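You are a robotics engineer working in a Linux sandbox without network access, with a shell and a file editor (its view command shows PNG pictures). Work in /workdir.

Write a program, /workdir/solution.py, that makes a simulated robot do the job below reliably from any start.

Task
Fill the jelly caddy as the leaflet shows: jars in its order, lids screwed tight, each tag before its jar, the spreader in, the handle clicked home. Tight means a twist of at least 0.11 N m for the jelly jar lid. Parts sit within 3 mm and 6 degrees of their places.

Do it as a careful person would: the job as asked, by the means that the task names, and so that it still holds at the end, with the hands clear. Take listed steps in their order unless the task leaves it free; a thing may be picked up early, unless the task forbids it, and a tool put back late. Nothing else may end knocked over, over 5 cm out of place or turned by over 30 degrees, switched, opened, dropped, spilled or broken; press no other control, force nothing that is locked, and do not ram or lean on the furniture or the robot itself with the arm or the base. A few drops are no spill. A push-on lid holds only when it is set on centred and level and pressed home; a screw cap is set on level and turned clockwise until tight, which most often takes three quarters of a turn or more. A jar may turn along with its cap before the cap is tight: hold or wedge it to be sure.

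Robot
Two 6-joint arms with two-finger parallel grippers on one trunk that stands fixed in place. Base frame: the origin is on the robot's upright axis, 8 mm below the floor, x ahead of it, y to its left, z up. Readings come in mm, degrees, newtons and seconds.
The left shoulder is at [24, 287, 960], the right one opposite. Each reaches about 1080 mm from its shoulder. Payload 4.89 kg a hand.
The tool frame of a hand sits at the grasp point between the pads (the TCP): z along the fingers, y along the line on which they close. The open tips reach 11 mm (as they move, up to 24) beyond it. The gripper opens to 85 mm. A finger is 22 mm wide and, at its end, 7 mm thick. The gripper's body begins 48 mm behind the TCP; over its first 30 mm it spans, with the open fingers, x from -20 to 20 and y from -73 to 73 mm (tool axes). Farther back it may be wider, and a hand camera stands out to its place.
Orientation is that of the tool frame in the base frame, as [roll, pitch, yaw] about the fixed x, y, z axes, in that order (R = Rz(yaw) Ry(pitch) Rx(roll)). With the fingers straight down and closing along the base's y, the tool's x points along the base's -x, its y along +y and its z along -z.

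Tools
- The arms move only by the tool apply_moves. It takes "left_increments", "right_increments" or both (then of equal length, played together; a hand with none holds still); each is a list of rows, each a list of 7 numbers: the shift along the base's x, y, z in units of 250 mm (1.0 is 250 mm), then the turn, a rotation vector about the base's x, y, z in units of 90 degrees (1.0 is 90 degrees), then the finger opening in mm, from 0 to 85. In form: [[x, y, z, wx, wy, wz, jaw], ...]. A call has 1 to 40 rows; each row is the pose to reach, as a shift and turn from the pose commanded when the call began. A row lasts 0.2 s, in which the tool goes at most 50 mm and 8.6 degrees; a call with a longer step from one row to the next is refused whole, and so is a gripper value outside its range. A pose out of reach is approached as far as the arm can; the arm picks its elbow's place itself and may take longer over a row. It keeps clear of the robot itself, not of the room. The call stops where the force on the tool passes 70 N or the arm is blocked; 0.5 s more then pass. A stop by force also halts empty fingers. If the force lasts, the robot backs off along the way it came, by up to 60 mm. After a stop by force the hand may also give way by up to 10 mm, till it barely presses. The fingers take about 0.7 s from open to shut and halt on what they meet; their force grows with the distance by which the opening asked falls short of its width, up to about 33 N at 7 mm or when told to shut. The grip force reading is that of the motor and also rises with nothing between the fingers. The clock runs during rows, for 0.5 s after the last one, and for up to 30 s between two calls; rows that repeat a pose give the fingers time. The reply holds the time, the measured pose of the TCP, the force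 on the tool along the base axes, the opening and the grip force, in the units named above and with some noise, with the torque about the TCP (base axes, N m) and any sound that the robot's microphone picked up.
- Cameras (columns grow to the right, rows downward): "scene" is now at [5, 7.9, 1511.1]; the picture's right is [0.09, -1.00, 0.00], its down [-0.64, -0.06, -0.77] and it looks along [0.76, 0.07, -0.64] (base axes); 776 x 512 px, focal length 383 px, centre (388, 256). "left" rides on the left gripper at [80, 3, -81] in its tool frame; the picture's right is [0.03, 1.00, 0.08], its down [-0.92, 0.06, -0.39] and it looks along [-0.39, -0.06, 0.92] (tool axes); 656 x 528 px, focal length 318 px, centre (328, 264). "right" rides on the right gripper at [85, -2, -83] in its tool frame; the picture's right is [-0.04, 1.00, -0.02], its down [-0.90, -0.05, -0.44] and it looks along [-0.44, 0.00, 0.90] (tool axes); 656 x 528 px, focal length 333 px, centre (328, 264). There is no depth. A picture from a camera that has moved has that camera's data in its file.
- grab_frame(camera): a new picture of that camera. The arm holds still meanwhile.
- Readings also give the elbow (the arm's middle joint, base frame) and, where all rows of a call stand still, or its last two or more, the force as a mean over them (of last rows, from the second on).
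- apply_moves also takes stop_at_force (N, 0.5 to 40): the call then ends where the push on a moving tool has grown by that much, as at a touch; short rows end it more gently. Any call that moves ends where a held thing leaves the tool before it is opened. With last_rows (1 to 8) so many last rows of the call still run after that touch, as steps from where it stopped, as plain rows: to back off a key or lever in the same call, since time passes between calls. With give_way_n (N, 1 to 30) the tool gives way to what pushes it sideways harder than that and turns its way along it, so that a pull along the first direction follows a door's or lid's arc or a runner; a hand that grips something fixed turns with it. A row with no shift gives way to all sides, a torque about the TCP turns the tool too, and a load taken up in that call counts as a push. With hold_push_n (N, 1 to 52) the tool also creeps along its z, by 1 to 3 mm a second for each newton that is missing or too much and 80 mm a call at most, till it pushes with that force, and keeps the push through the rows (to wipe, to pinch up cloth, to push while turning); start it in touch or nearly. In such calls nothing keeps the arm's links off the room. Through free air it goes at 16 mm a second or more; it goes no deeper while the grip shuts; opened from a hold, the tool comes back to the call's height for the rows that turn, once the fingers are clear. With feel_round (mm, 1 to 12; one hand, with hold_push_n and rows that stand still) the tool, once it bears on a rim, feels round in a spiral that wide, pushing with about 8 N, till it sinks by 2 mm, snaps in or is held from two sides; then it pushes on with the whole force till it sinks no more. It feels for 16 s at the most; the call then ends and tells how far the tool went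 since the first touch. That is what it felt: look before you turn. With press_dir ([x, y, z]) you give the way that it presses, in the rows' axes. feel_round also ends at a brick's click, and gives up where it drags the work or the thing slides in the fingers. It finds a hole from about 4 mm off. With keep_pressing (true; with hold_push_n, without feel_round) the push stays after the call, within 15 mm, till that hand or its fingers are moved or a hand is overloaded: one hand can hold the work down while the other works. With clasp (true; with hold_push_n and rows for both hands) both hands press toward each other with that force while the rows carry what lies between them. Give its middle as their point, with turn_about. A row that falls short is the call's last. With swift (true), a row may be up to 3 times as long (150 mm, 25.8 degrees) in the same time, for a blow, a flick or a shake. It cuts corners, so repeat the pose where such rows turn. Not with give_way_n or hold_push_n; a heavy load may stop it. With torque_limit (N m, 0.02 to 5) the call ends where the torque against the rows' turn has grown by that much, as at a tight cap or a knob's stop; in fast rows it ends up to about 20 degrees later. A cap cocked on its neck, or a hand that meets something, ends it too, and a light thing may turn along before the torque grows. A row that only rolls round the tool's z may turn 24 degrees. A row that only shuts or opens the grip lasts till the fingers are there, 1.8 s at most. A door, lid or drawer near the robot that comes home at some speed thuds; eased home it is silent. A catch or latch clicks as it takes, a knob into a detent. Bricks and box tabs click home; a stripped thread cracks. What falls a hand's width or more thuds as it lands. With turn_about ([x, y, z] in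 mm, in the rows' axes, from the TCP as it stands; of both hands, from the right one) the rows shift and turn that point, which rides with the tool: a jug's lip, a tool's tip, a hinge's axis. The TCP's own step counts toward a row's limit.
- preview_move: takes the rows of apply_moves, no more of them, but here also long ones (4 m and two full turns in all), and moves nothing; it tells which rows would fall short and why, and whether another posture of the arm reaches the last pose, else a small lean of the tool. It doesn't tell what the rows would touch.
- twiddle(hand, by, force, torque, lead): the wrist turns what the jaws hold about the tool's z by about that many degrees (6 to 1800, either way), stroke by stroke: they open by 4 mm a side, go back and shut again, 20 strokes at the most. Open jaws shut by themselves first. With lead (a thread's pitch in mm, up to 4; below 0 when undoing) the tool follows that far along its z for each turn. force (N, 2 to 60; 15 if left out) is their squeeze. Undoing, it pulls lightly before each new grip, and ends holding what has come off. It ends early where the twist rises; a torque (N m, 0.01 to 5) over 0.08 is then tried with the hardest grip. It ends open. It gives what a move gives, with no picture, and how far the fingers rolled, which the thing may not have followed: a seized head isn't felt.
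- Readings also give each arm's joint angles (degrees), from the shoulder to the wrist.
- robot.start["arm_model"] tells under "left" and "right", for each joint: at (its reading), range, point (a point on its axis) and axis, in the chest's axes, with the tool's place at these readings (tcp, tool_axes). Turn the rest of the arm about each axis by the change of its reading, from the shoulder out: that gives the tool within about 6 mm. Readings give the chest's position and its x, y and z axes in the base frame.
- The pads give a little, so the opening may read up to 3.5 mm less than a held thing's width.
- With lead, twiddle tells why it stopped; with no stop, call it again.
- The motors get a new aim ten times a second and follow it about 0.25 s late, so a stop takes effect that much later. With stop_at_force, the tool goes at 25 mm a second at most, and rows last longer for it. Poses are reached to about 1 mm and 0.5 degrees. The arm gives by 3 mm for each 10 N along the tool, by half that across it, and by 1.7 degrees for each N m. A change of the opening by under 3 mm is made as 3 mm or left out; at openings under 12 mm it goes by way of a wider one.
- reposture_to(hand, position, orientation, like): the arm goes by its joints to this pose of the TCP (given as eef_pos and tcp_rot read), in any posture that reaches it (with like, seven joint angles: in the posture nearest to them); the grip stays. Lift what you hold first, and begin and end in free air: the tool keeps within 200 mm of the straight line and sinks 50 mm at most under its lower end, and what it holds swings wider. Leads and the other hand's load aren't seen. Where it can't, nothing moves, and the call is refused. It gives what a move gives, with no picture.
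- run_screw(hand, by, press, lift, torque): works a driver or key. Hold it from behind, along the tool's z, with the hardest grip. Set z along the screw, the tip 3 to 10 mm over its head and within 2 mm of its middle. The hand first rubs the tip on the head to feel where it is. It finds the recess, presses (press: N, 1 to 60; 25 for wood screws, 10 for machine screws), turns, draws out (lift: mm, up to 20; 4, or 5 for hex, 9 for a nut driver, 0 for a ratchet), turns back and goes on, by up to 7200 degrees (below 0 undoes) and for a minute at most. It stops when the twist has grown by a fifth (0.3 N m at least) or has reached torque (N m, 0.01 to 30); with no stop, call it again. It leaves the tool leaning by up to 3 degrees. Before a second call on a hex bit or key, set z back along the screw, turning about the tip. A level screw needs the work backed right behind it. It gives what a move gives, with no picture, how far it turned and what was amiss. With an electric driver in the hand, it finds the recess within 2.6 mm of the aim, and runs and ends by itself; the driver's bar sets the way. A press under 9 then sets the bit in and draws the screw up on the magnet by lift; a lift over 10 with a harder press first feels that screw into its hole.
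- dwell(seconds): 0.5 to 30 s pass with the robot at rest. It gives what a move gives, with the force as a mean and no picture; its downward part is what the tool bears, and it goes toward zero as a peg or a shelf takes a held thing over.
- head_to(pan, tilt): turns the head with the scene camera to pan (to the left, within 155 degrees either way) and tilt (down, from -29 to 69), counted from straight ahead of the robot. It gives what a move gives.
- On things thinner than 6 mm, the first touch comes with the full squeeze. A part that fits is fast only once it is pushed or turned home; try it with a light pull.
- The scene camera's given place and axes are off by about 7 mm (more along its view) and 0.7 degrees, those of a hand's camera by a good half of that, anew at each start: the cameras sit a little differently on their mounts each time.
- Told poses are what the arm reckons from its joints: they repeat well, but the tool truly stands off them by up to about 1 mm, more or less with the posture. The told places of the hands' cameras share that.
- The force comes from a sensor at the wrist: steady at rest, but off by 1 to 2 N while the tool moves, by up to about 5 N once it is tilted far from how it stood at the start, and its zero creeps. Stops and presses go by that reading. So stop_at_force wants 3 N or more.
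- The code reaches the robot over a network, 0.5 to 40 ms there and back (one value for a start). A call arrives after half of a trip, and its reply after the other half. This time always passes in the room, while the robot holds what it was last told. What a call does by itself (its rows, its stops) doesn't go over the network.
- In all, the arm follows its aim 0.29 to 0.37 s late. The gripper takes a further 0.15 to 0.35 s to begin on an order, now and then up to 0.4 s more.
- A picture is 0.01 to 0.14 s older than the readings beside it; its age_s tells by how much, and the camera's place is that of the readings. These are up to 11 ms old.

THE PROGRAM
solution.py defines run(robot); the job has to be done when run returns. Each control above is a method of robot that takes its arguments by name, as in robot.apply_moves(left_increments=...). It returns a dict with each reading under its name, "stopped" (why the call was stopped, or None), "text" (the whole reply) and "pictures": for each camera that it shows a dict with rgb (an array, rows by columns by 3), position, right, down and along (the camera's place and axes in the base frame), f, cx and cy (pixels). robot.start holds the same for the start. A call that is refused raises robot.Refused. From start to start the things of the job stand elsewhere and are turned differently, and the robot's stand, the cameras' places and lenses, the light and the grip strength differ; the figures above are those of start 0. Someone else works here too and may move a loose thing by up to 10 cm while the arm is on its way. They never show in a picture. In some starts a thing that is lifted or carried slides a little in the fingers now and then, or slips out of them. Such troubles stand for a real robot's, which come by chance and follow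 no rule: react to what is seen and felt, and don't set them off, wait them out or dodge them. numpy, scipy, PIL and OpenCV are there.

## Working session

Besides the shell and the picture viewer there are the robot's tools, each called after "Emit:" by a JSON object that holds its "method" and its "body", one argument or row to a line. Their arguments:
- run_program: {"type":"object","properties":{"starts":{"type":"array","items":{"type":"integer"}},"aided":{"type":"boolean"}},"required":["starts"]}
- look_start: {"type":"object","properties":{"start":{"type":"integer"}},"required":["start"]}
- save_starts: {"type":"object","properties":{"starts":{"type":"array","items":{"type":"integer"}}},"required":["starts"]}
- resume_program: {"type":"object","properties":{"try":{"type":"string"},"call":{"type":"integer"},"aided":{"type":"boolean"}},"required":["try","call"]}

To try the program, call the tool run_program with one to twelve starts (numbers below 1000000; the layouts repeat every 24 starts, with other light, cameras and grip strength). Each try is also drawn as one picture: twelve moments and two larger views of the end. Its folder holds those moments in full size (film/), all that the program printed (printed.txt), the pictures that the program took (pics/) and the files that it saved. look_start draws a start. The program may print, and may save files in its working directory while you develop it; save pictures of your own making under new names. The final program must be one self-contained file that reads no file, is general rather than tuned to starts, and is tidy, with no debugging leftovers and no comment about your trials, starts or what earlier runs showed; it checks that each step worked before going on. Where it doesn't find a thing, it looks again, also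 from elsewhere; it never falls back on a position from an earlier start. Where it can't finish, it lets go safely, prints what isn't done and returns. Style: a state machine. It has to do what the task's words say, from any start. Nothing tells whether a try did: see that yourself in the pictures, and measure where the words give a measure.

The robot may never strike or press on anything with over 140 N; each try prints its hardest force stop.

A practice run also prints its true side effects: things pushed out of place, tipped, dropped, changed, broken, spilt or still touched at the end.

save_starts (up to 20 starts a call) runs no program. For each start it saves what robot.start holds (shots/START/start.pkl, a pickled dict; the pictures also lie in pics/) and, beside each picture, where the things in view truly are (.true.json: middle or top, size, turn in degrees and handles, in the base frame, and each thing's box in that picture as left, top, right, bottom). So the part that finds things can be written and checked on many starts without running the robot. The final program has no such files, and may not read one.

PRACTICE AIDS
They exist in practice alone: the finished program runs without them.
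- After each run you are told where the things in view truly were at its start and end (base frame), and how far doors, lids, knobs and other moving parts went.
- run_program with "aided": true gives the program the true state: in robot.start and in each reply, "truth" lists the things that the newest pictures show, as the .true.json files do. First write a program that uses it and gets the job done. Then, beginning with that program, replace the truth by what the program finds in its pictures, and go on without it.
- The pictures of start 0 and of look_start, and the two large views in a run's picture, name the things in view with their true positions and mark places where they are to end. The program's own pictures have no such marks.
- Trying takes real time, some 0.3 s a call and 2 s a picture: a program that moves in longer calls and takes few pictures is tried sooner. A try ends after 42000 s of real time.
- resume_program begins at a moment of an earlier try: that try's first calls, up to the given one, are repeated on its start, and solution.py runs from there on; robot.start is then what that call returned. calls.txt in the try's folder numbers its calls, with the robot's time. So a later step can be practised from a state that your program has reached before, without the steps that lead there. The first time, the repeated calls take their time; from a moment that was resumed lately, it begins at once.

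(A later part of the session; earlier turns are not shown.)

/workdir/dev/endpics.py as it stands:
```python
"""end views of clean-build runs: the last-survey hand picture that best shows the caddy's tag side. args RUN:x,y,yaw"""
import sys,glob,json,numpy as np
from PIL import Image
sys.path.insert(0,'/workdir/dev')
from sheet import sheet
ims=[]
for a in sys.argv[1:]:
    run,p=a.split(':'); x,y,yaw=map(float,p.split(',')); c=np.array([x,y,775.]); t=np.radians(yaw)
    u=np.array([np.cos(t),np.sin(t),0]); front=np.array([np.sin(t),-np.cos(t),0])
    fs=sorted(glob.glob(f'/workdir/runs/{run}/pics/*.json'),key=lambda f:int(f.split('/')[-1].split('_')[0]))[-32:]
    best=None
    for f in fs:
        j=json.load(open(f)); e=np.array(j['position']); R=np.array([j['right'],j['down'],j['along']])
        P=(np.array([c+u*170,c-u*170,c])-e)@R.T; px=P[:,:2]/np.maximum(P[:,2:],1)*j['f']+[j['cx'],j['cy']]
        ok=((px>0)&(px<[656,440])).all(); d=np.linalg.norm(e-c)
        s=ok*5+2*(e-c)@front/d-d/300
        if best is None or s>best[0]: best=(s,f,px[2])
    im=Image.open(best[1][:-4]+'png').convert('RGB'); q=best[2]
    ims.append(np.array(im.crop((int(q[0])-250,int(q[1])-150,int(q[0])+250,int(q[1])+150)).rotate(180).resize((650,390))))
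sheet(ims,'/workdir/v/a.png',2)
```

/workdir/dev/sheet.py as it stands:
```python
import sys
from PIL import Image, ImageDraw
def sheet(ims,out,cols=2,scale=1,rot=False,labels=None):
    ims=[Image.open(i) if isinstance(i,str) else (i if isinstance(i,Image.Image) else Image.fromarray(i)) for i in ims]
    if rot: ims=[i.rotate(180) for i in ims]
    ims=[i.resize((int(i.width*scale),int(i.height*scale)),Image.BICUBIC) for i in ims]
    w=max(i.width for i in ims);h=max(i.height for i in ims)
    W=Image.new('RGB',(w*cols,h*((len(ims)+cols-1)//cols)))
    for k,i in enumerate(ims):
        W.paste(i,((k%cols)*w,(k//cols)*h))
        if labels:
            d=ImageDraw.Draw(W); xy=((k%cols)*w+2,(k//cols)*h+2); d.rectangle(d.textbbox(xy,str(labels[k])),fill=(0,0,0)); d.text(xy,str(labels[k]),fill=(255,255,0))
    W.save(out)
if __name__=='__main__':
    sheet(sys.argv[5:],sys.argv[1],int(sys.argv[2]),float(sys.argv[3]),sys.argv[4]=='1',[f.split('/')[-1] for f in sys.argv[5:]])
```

View /workdir/v/a.png

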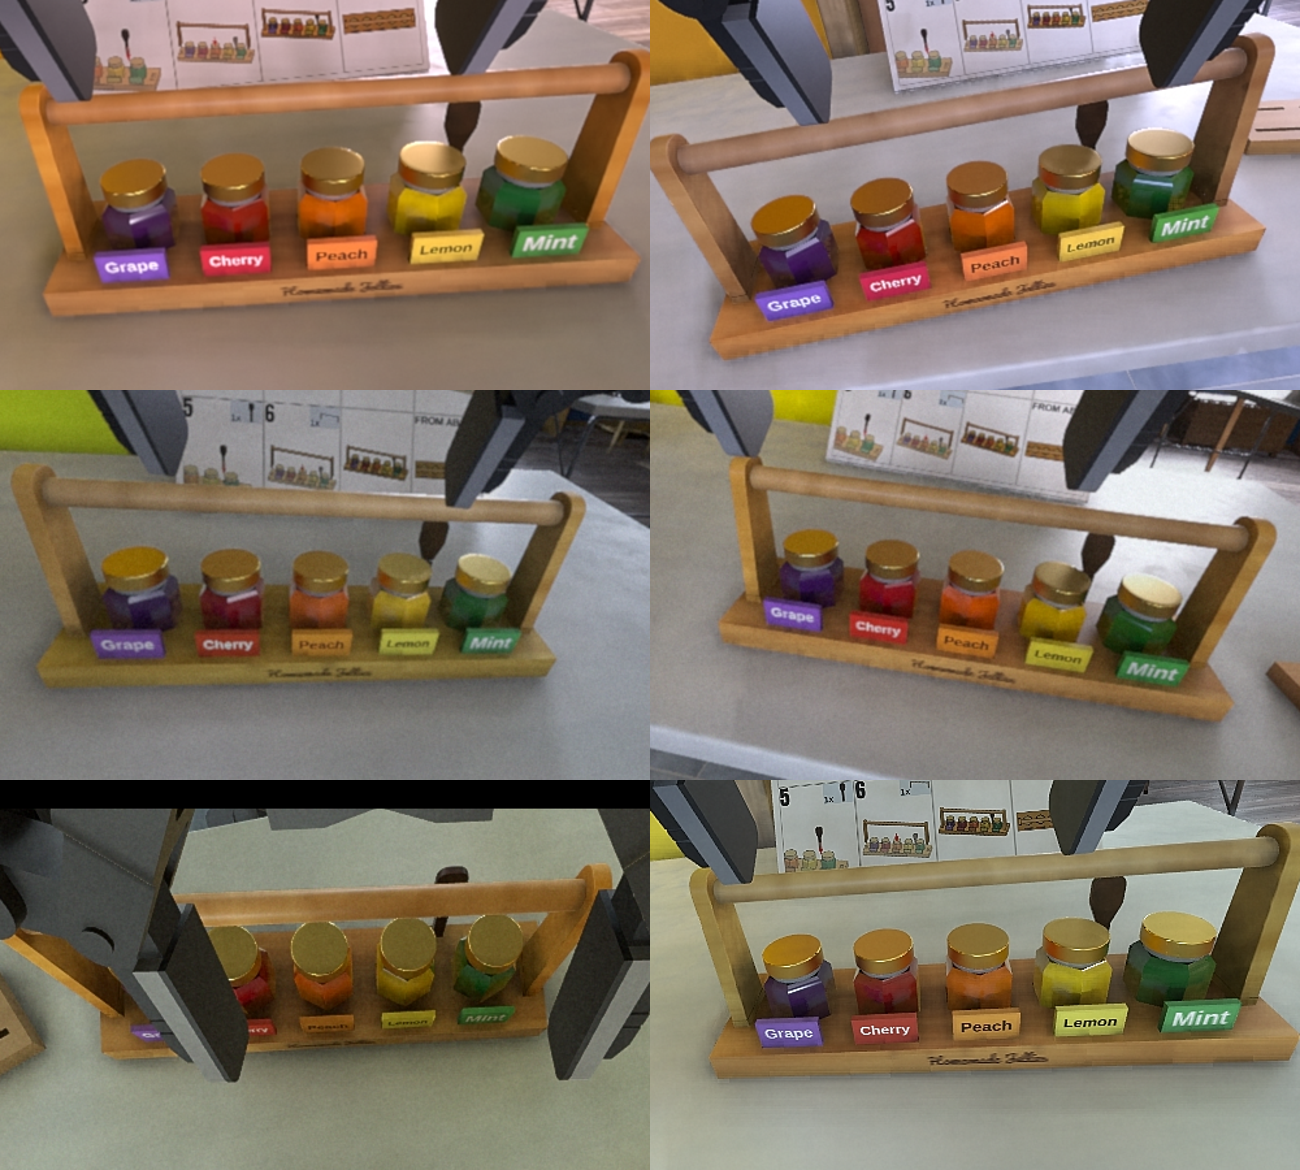

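Emit:
{"method": "run_program", "body": {
  "starts": [246,247,248,249,250,251]
}}

```text
start 246: the program ran to its end; ended at 1945 s after 775 calls; force stops 0; side effects: none; picture: runs/031_start246/film.png
truly, at the start (base frame, mm): jelly caddy middle [700.0, 5.0, 727.0], turned -92.0 degrees; grape jelly jar middle [585.0, 178.0, 748.0], turned 39.0 degrees; grape tag middle [529.0, -370.0, 740.0], turned -81.0 degrees; cherry jelly jar middle [714.0, 243.0, 748.0], turned 80.0 degrees; cherry tag middle [564.0, -304.0, 740.0], turned 99.0 degrees; peach jelly jar middle [783.0, 281.0, 748.0], turned -27.0 degrees; peach tag middle [520.0, -311.0, 740.0], turned 99.0 degrees; lemon jelly jar middle [670.0, 439.0, 748.0], turned -121.0 degrees; lemon tag middle [574.0, -363.0, 740.0], turned -81.0 degrees; mint jelly jar middle [911.0, 340.0, 748.0], turned 131.0 degrees; mint tag middle [539.0, -429.0, 740.0], turned 99.0 degrees; wooden spreader middle [583.0, -422.0, 768.0], turned 99.0 degrees; jelly jar lid middle [724.0, -329.0, 722.0], turned -50.0 degrees; jelly jar lid middle [801.0, -433.0, 722.0], turned -62.0 degrees; jelly jar lid middle [563.0, 3.0, 722.0], turned 0.0 degrees; jelly jar lid middle [895.0, 79.0, 722.0], turned 115.0 degrees
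truly, at the end (base frame, mm): jelly caddy middle [701.0, 6.0, 727.0], turned -92.0 degrees; grape jelly jar middle [709.0, 141.0, 756.0], turned 25.0 degrees; grape tag middle [666.0, 143.0, 742.0], turned 88.0 degrees; cherry jelly jar middle [707.0, 74.0, 756.0], turned 25.0 degrees; cherry tag middle [664.0, 76.0, 742.0], turned 88.0 degrees; peach jelly jar middle [704.0, 6.0, 756.0], turned -155.0 degrees; peach tag middle [662.0, 7.0, 742.0], turned 88.0 degrees; lemon jelly jar middle [702.0, -62.0, 756.0], turned -155.0 degrees; lemon tag middle [659.0, -60.0, 742.0], turned 88.0 degrees; mint jelly jar middle [699.0, -130.0, 756.0], turned 25.0 degrees; mint tag middle [656.0, -128.0, 742.0], turned 88.0 degrees; wooden spreader middle [739.0, -97.0, 770.0], turned -93.0 degrees; jelly jar lid middle [704.0, 6.0, 785.0], turned 2.0 degrees; jelly jar lid middle [699.0, -130.0, 785.0], turned -66.0 degrees; jelly jar lid middle [707.0, 74.0, 785.0], turned 13.0 degrees; jelly jar lid middle [702.0, -62.0, 785.0], turned 110.0 degrees
The leaflet shows: grape, cherry, peach, lemon, mint
CARRY: the mint jar could not be lifted: stopped in row 7 (left hand): the held thing left the tool; the commanded pose is now the measured one
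Tightened the cherry lid to 0.17 N m.
Tightened the grape lid to 0.18 N m.
Tightened the peach lid to 0.18 N m.
Tightened the mint lid to 0.18 N m.
LET_GO: the handle did not stay where it was put
Tightened the lemon lid to 0.18 N m.
The handle clicked home.
The caddy is filled.

start 247: the program ran to its end; ended at 2285 s after 912 calls; force stops 0; side effects: none; picture: runs/031_start247/film.png
truly, at the start (base frame, mm): jelly caddy middle [827.0, -114.0, 732.0], turned -94.0 degrees; grape jelly jar middle [1104.0, 187.0, 752.0], turned 178.0 degrees; grape tag middle [724.0, -549.0, 745.0], turned 90.0 degrees; cherry jelly jar middle [961.0, 157.0, 752.0], turned -62.0 degrees; cherry tag middle [769.0, -431.0, 745.0], turned 90.0 degrees; peach jelly jar middle [797.0, 328.0, 752.0], turned 158.0 degrees; peach tag middle [769.0, -490.0, 745.0], turned 90.0 degrees; lemon jelly jar middle [759.0, 182.0, 752.0], turned 36.0 degrees; lemon tag middle [724.0, -490.0, 745.0], turned 90.0 degrees; mint jelly jar middle [695.0, 17.0, 752.0], turned 64.0 degrees; mint tag middle [725.0, -431.0, 745.0], turned 90.0 degrees; wooden spreader middle [768.0, -549.0, 772.0], turned 90.0 degrees; jelly jar lid middle [972.0, -572.0, 727.0], turned -64.0 degrees; jelly jar lid middle [661.0, -226.0, 727.0], turned 31.0 degrees; jelly jar lid middle [654.0, -567.0, 727.0], turned -52.0 degrees; jelly jar lid middle [925.0, 208.0, 727.0], turned -83.0 degrees
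truly, at the end (base frame, mm): jelly caddy middle [828.0, -114.0, 732.0], turned -94.0 degrees; grape jelly jar middle [840.0, 19.0, 760.0], turned -156.0 degrees; grape tag middle [797.0, 22.0, 747.0], turned 86.0 degrees; cherry jelly jar middle [835.0, -48.0, 760.0], turned -36.0 degrees; cherry tag middle [793.0, -45.0, 747.0], turned 87.0 degrees; peach jelly jar middle [831.0, -114.0, 760.0], turned -156.0 degrees; peach tag middle [789.0, -112.0, 747.0], turned -93.0 degrees; lemon jelly jar middle [827.0, -181.0, 760.0], turned 24.0 degrees; lemon tag middle [785.0, -178.0, 747.0], turned -93.0 degrees; mint jelly jar middle [823.0, -248.0, 760.0], turned 24.0 degrees; mint tag middle [781.0, -245.0, 747.0], turned -94.0 degrees; wooden spreader middle [864.0, -217.0, 774.0], turned -93.0 degrees; jelly jar lid middle [831.0, -114.0, 789.0], turned -162.0 degrees; jelly jar lid middle [827.0, -181.0, 789.0], turned -13.0 degrees; jelly jar lid middle [823.0, -248.0, 789.0], turned -151.0 degrees; jelly jar lid middle [840.0, 19.0, 789.0], turned 145.0 degrees
The leaflet shows: grape, cherry, peach, lemon, mint
CARRY: the lemon tag could not be lifted: stopped in row 7 (right hand): the held thing left the tool; the commanded pose is now the measured one
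CARRY: the left arm did not arrive: stopped in row 7 (left hand): the held thing left the tool; the commanded pose is now the measured one
Tightened the lemon lid to 0.26 N m.
Tightened the cherry lid to 0.20 N m.
Tightened the mint lid to 0.17 N m.
Tightened the grape lid to 0.18 N m.
Tightened the peach lid to 0.17 N m.
CARRY: the right arm did not arrive: stopped in row 7 (right hand): the held thing left the tool; the commanded pose is now the measured one
The handle clicked home.
The caddy is filled.

start 248: the program ran to its end; ended at 2040 s after 794 calls; force stops 0; side effects: none; picture: runs/031_start248/film.png
truly, at the start (base frame, mm): jelly caddy middle [768.0, 23.0, 737.0], turned 95.0 degrees; grape jelly jar middle [746.0, 286.0, 757.0], turned -176.0 degrees; grape tag middle [726.0, -246.0, 749.0], turned -82.0 degrees; cherry jelly jar middle [835.0, 439.0, 757.0], turned -147.0 degrees; cherry tag middle [734.0, -302.0, 749.0], turned 98.0 degrees; peach jelly jar middle [725.0, 539.0, 757.0], turned -130.0 degrees; peach tag middle [767.0, -240.0, 749.0], turned 98.0 degrees; lemon jelly jar middle [651.0, 353.0, 757.0], turned 19.0 degrees; lemon tag middle [776.0, -296.0, 749.0], turned 98.0 degrees; mint jelly jar middle [605.0, 179.0, 757.0], turned 22.0 degrees; mint tag middle [742.0, -357.0, 749.0], turned -82.0 degrees; wooden spreader middle [784.0, -351.0, 776.0], turned 98.0 degrees; jelly jar lid middle [857.0, -245.0, 733.0], turned 63.0 degrees; jelly jar lid middle [648.0, -51.0, 733.0], turned 143.0 degrees; jelly jar lid middle [971.0, -117.0, 733.0], turned -14.0 degrees; jelly jar lid middle [855.0, 305.0, 733.0], turned 141.0 degrees
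truly, at the end (base frame, mm): jelly caddy middle [767.0, 23.0, 737.0], turned 95.0 degrees; grape jelly jar middle [776.0, -104.0, 764.0], turned 153.0 degrees; cherry jelly jar middle [771.0, -40.0, 764.0], turned 93.0 degrees; cherry tag middle [811.0, -37.0, 751.0], turned 95.0 degrees; peach jelly jar middle [765.0, 23.0, 764.0], turned -147.0 degrees; peach tag middle [805.0, 27.0, 751.0], turned 95.0 degrees; lemon jelly jar middle [759.0, 86.0, 764.0], turned -27.0 degrees; lemon tag middle [799.0, 90.0, 751.0], turned 95.0 degrees; mint jelly jar middle [753.0, 150.0, 764.0], turned -27.0 degrees; mint tag middle [793.0, 154.0, 751.0], turned -85.0 degrees; wooden spreader middle [719.0, 114.0, 777.0], turned -84.0 degrees; jelly jar lid middle [776.0, -104.0, 792.0], turned 100.0 degrees; jelly jar lid middle [759.0, 86.0, 792.0], turned -179.0 degrees; jelly jar lid middle [765.0, 23.0, 792.0], turned 104.0 degrees; jelly jar lid middle [771.0, -40.0, 792.0], turned 99.0 degrees; jelly jar lid middle [753.0, 150.0, 792.0], turned 1.0 degrees
The leaflet shows: grape, cherry, peach, lemon, mint
CARRY: the right arm did not arrive: stopped in row 40 (right hand): the held thing left the tool; the commanded pose is now the measured one
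APPROACH: the mint jar is no longer where it was
Tightened the lemon lid to 0.17 N m.
Tightened the mint lid to 0.18 N m.
Tightened the grape lid to 0.17 N m.
Tightened the cherry lid to 0.18 N m.
Tightened the peach lid to 0.17 N m.
The handle clicked home.
The caddy is filled.

start 249: the program ran to its end; ended at 1822 s after 723 calls; force stops 0; side effects: none; picture: runs/031_start249/film.png
truly, at the start (base frame, mm): jelly caddy middle [659.0, -201.0, 730.0], turned -120.0 degrees; grape jelly jar middle [793.0, 155.0, 750.0], turned 25.0 degrees; grape tag middle [608.0, -474.0, 743.0], turned 82.0 degrees; cherry jelly jar middle [813.0, 53.0, 750.0], turned -3.0 degrees; cherry tag middle [557.0, -526.0, 743.0], turned 82.0 degrees; peach jelly jar middle [697.0, 101.0, 750.0], turned -168.0 degrees; peach tag middle [565.0, -468.0, 743.0], turned 82.0 degrees; lemon jelly jar middle [603.0, 10.0, 750.0], turned 110.0 degrees; lemon tag middle [601.0, -532.0, 743.0], turned 82.0 degrees; mint jelly jar middle [810.0, 306.0, 750.0], turned 64.0 degrees; mint tag middle [549.0, -584.0, 743.0], turned 82.0 degrees; wooden spreader middle [593.0, -590.0, 770.0], turned 82.0 degrees; jelly jar lid middle [870.0, -396.0, 725.0], turned -45.0 degrees; jelly jar lid middle [692.0, -522.0, 725.0], turned -149.0 degrees; jelly jar lid middle [850.0, -530.0, 725.0], turned -49.0 degrees; jelly jar lid middle [695.0, 220.0, 725.0], turned 28.0 degrees
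truly, at the end (base frame, mm): jelly caddy middle [660.0, -203.0, 730.0], turned -120.0 degrees; grape jelly jar middle [728.0, -89.0, 758.0], turned -122.0 degrees; grape tag middle [691.0, -68.0, 745.0], turned 60.0 degrees; cherry jelly jar middle [695.0, -146.0, 758.0], turned -2.0 degrees; cherry tag middle [659.0, -126.0, 745.0], turned -120.0 degrees; peach jelly jar middle [662.0, -204.0, 758.0], turned 178.0 degrees; peach tag middle [626.0, -183.0, 745.0], turned -120.0 degrees; lemon jelly jar middle [629.0, -262.0, 758.0], turned 58.0 degrees; lemon tag middle [593.0, -241.0, 745.0], turned -119.0 degrees; mint jelly jar middle [597.0, -319.0, 758.0], turned -62.0 degrees; mint tag middle [560.0, -298.0, 745.0], turned 60.0 degrees; wooden spreader middle [646.0, -309.0, 772.0], turned -119.0 degrees; jelly jar lid middle [695.0, -146.0, 787.0], turned -120.0 degrees; jelly jar lid middle [597.0, -319.0, 787.0], turned 134.0 degrees; jelly jar lid middle [662.0, -204.0, 787.0], turned -106.0 degrees; jelly jar lid middle [728.0, -89.0, 787.0], turned -92.0 degrees
The leaflet shows: grape, cherry, peach, lemon, mint
Tightened the mint lid to 0.17 N m.
Tightened the cherry lid to 0.18 N m.
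Tightened the peach lid to 0.17 N m.
Tightened the grape lid to 0.18 N m.
GRASP: the fingers missed the lid
Tightened the lemon lid to 0.18 N m.
The handle clicked home.
The caddy is filled.

start 250: the program ran to its end; ended at 1534 s after 592 calls; force stops 0; side effects: none; picture: runs/031_start250/film.png
truly, at the start (base frame, mm): jelly caddy middle [668.0, -29.0, 731.0], turned 119.0 degrees; grape jelly jar middle [782.0, 402.0, 750.0], turned 104.0 degrees; grape tag middle [635.0, -326.0, 743.0], turned 110.0 degrees; cherry jelly jar middle [618.0, 268.0, 750.0], turned 21.0 degrees; cherry tag middle [654.0, -378.0, 743.0], turned -70.0 degrees; peach jelly jar middle [538.0, 322.0, 750.0], turned 8.0 degrees; peach tag middle [674.0, -312.0, 743.0], turned 110.0 degrees; lemon jelly jar middle [819.0, 107.0, 750.0], turned 37.0 degrees; lemon tag middle [655.0, -260.0, 743.0], turned 110.0 degrees; mint jelly jar middle [885.0, 252.0, 750.0], turned 164.0 degrees; mint tag middle [616.0, -274.0, 743.0], turned -70.0 degrees; wooden spreader middle [693.0, -364.0, 769.0], turned 110.0 degrees; jelly jar lid middle [742.0, -242.0, 726.0], turned 156.0 degrees; jelly jar lid middle [571.0, -468.0, 726.0], turned -135.0 degrees; jelly jar lid middle [554.0, -322.0, 726.0], turned 150.0 degrees; jelly jar lid middle [717.0, 273.0, 726.0], turned -73.0 degrees
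truly, at the end (base frame, mm): jelly caddy middle [669.0, -29.0, 731.0], turned 119.0 degrees; grape jelly jar middle [728.0, -139.0, 758.0], turned 117.0 degrees; grape tag middle [763.0, -120.0, 745.0], turned 119.0 degrees; cherry jelly jar middle [698.0, -85.0, 758.0], turned -3.0 degrees; cherry tag middle [732.0, -65.0, 745.0], turned -60.0 degrees; peach jelly jar middle [667.0, -30.0, 758.0], turned 57.0 degrees; peach tag middle [701.0, -10.0, 745.0], turned 119.0 degrees; lemon jelly jar middle [636.0, 25.0, 758.0], turned 57.0 degrees; lemon tag middle [670.0, 44.0, 745.0], turned 120.0 degrees; mint jelly jar middle [605.0, 80.0, 758.0], turned 177.0 degrees; mint tag middle [640.0, 99.0, 745.0], turned -61.0 degrees; wooden spreader middle [589.0, 34.0, 771.0], turned 120.0 degrees; jelly jar lid middle [667.0, -30.0, 785.0], turned -77.0 degrees; jelly jar lid middle [698.0, -85.0, 785.0], turned 171.0 degrees; jelly jar lid middle [728.0, -139.0, 785.0], turned 120.0 degrees; jelly jar lid middle [605.0, 80.0, 785.0], turned -144.0 degrees
The leaflet shows: grape, cherry, peach, lemon, mint
Tightened the grape lid to 0.18 N m.
Tightened the mint lid to 0.18 N m.
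Tightened the lemon lid to 0.19 N m.
Tightened the cherry lid to 0.18 N m.
Tightened the peach lid to 0.17 N m.
The handle clicked home.
The caddy is filled.

start 251: the program ran to its end; ended at 1806 s after 715 calls; force stops 0; side effects: none; picture: runs/031_start251/film.png
truly, at the start (base frame, mm): jelly caddy middle [846.0, -81.0, 735.0], turned -97.0 degrees; grape jelly jar middle [730.0, 277.0, 755.0], turned 172.0 degrees; grape tag middle [707.0, -442.0, 747.0], turned 101.0 degrees; cherry jelly jar middle [967.0, 173.0, 755.0], turned 152.0 degrees; cherry tag middle [685.0, -329.0, 747.0], turned -79.0 degrees; peach jelly jar middle [870.0, 371.0, 755.0], turned -50.0 degrees; peach tag middle [727.0, -321.0, 747.0], turned -79.0 degrees; lemon jelly jar middle [682.0, 112.0, 755.0], turned 139.0 degrees; lemon tag middle [738.0, -377.0, 747.0], turned -79.0 degrees; mint jelly jar middle [694.0, 200.0, 755.0], turned 11.0 degrees; mint tag middle [696.0, -385.0, 747.0], turned -79.0 degrees; wooden spreader middle [749.0, -433.0, 774.0], turned 101.0 degrees; jelly jar lid middle [720.0, -83.0, 730.0], turned 180.0 degrees; jelly jar lid middle [625.0, -433.0, 730.0], turned 132.0 degrees; jelly jar lid middle [816.0, -381.0, 730.0], turned 118.0 degrees; jelly jar lid middle [801.0, 170.0, 730.0], turned 1.0 degrees
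truly, at the end (base frame, mm): jelly caddy middle [848.0, -79.0, 734.0], turned -97.0 degrees; grape jelly jar middle [866.0, 50.0, 762.0], turned 141.0 degrees; grape tag middle [825.0, 55.0, 749.0], turned 83.0 degrees; cherry jelly jar middle [859.0, -15.0, 762.0], turned 141.0 degrees; cherry tag middle [818.0, -10.0, 749.0], turned 84.0 degrees; peach jelly jar middle [851.0, -79.0, 762.0], turned -99.0 degrees; peach tag middle [810.0, -74.0, 749.0], turned 84.0 degrees; lemon jelly jar middle [844.0, -144.0, 762.0], turned 81.0 degrees; lemon tag middle [803.0, -139.0, 749.0], turned 83.0 degrees; mint jelly jar middle [836.0, -208.0, 762.0], turned -99.0 degrees; mint tag middle [796.0, -203.0, 749.0], turned 84.0 degrees; wooden spreader middle [877.0, -180.0, 776.0], turned -96.0 degrees; jelly jar lid middle [851.0, -79.0, 790.0], turned -132.0 degrees; jelly jar lid middle [836.0, -208.0, 790.0], turned 143.0 degrees; jelly jar lid middle [844.0, -144.0, 790.0], turned 168.0 degrees; jelly jar lid middle [866.0, 50.0, 790.0], turned 69.0 degrees
CALIBRATE: the views of the caddy do not agree
The leaflet shows: grape, cherry, peach, lemon, mint
Tightened the peach lid to 0.18 N m.
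Tightened the mint lid to 0.17 N m.
Tightened the lemon lid to 0.18 N m.
Tightened the grape lid to 0.17 N m.
Tightened the cherry lid to 0.19 N m.
The handle clicked home.
The caddy is filled.
```

```bash
cd /workdir; cmp solution.py dev/final_b.py && echo same; python3 dev/endpics.py 031_start246:701,6,-92 031_start247:828,-114,-94 031_start248:767,23,95 031_start249:660,-203,-120 031_start250:669,-29,119 031_start251:848,-79,-97
P="runs/029_start*/printed.txt runs/030_start*/printed.txt runs/031_start*/printed.txt"
for k in "left the tool" "no longer where" "fingers missed" "did not stay" "CALIBRATE" "clicked home" "Not done"; do echo "$k: events $(cat $P | grep -c "$k") tries $(grep -l "$k" $P | wc -l)"; done; cat $P | grep Tightened | awk '{print $6}' | sort | uniq -c
```

```text
same
left the tool: events 9 tries 7
no longer where: events 5 tries 5
fingers missed: events 2 tries 2
did not stay: events 1 tries 1
CALIBRATE: events 1 tries 1
clicked home: events 18 tries 18
Not done: events 0 tries 0
     35 0.17
     49 0.18
      4 0.19
      1 0.20
      1 0.26
```

View /workdir/v/a.png

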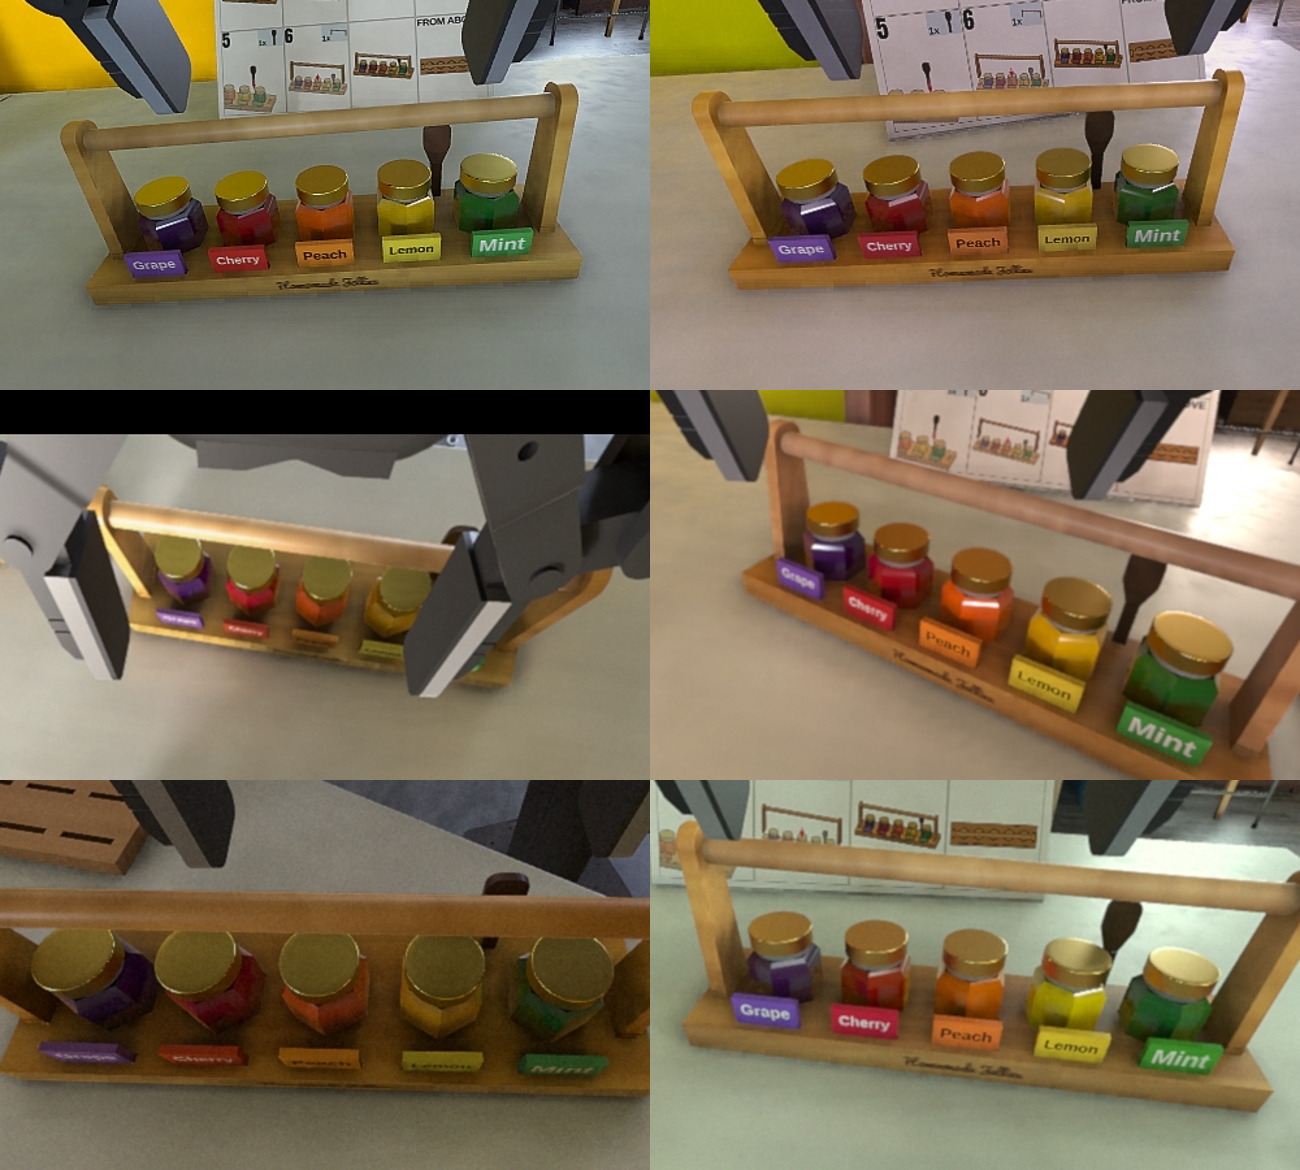

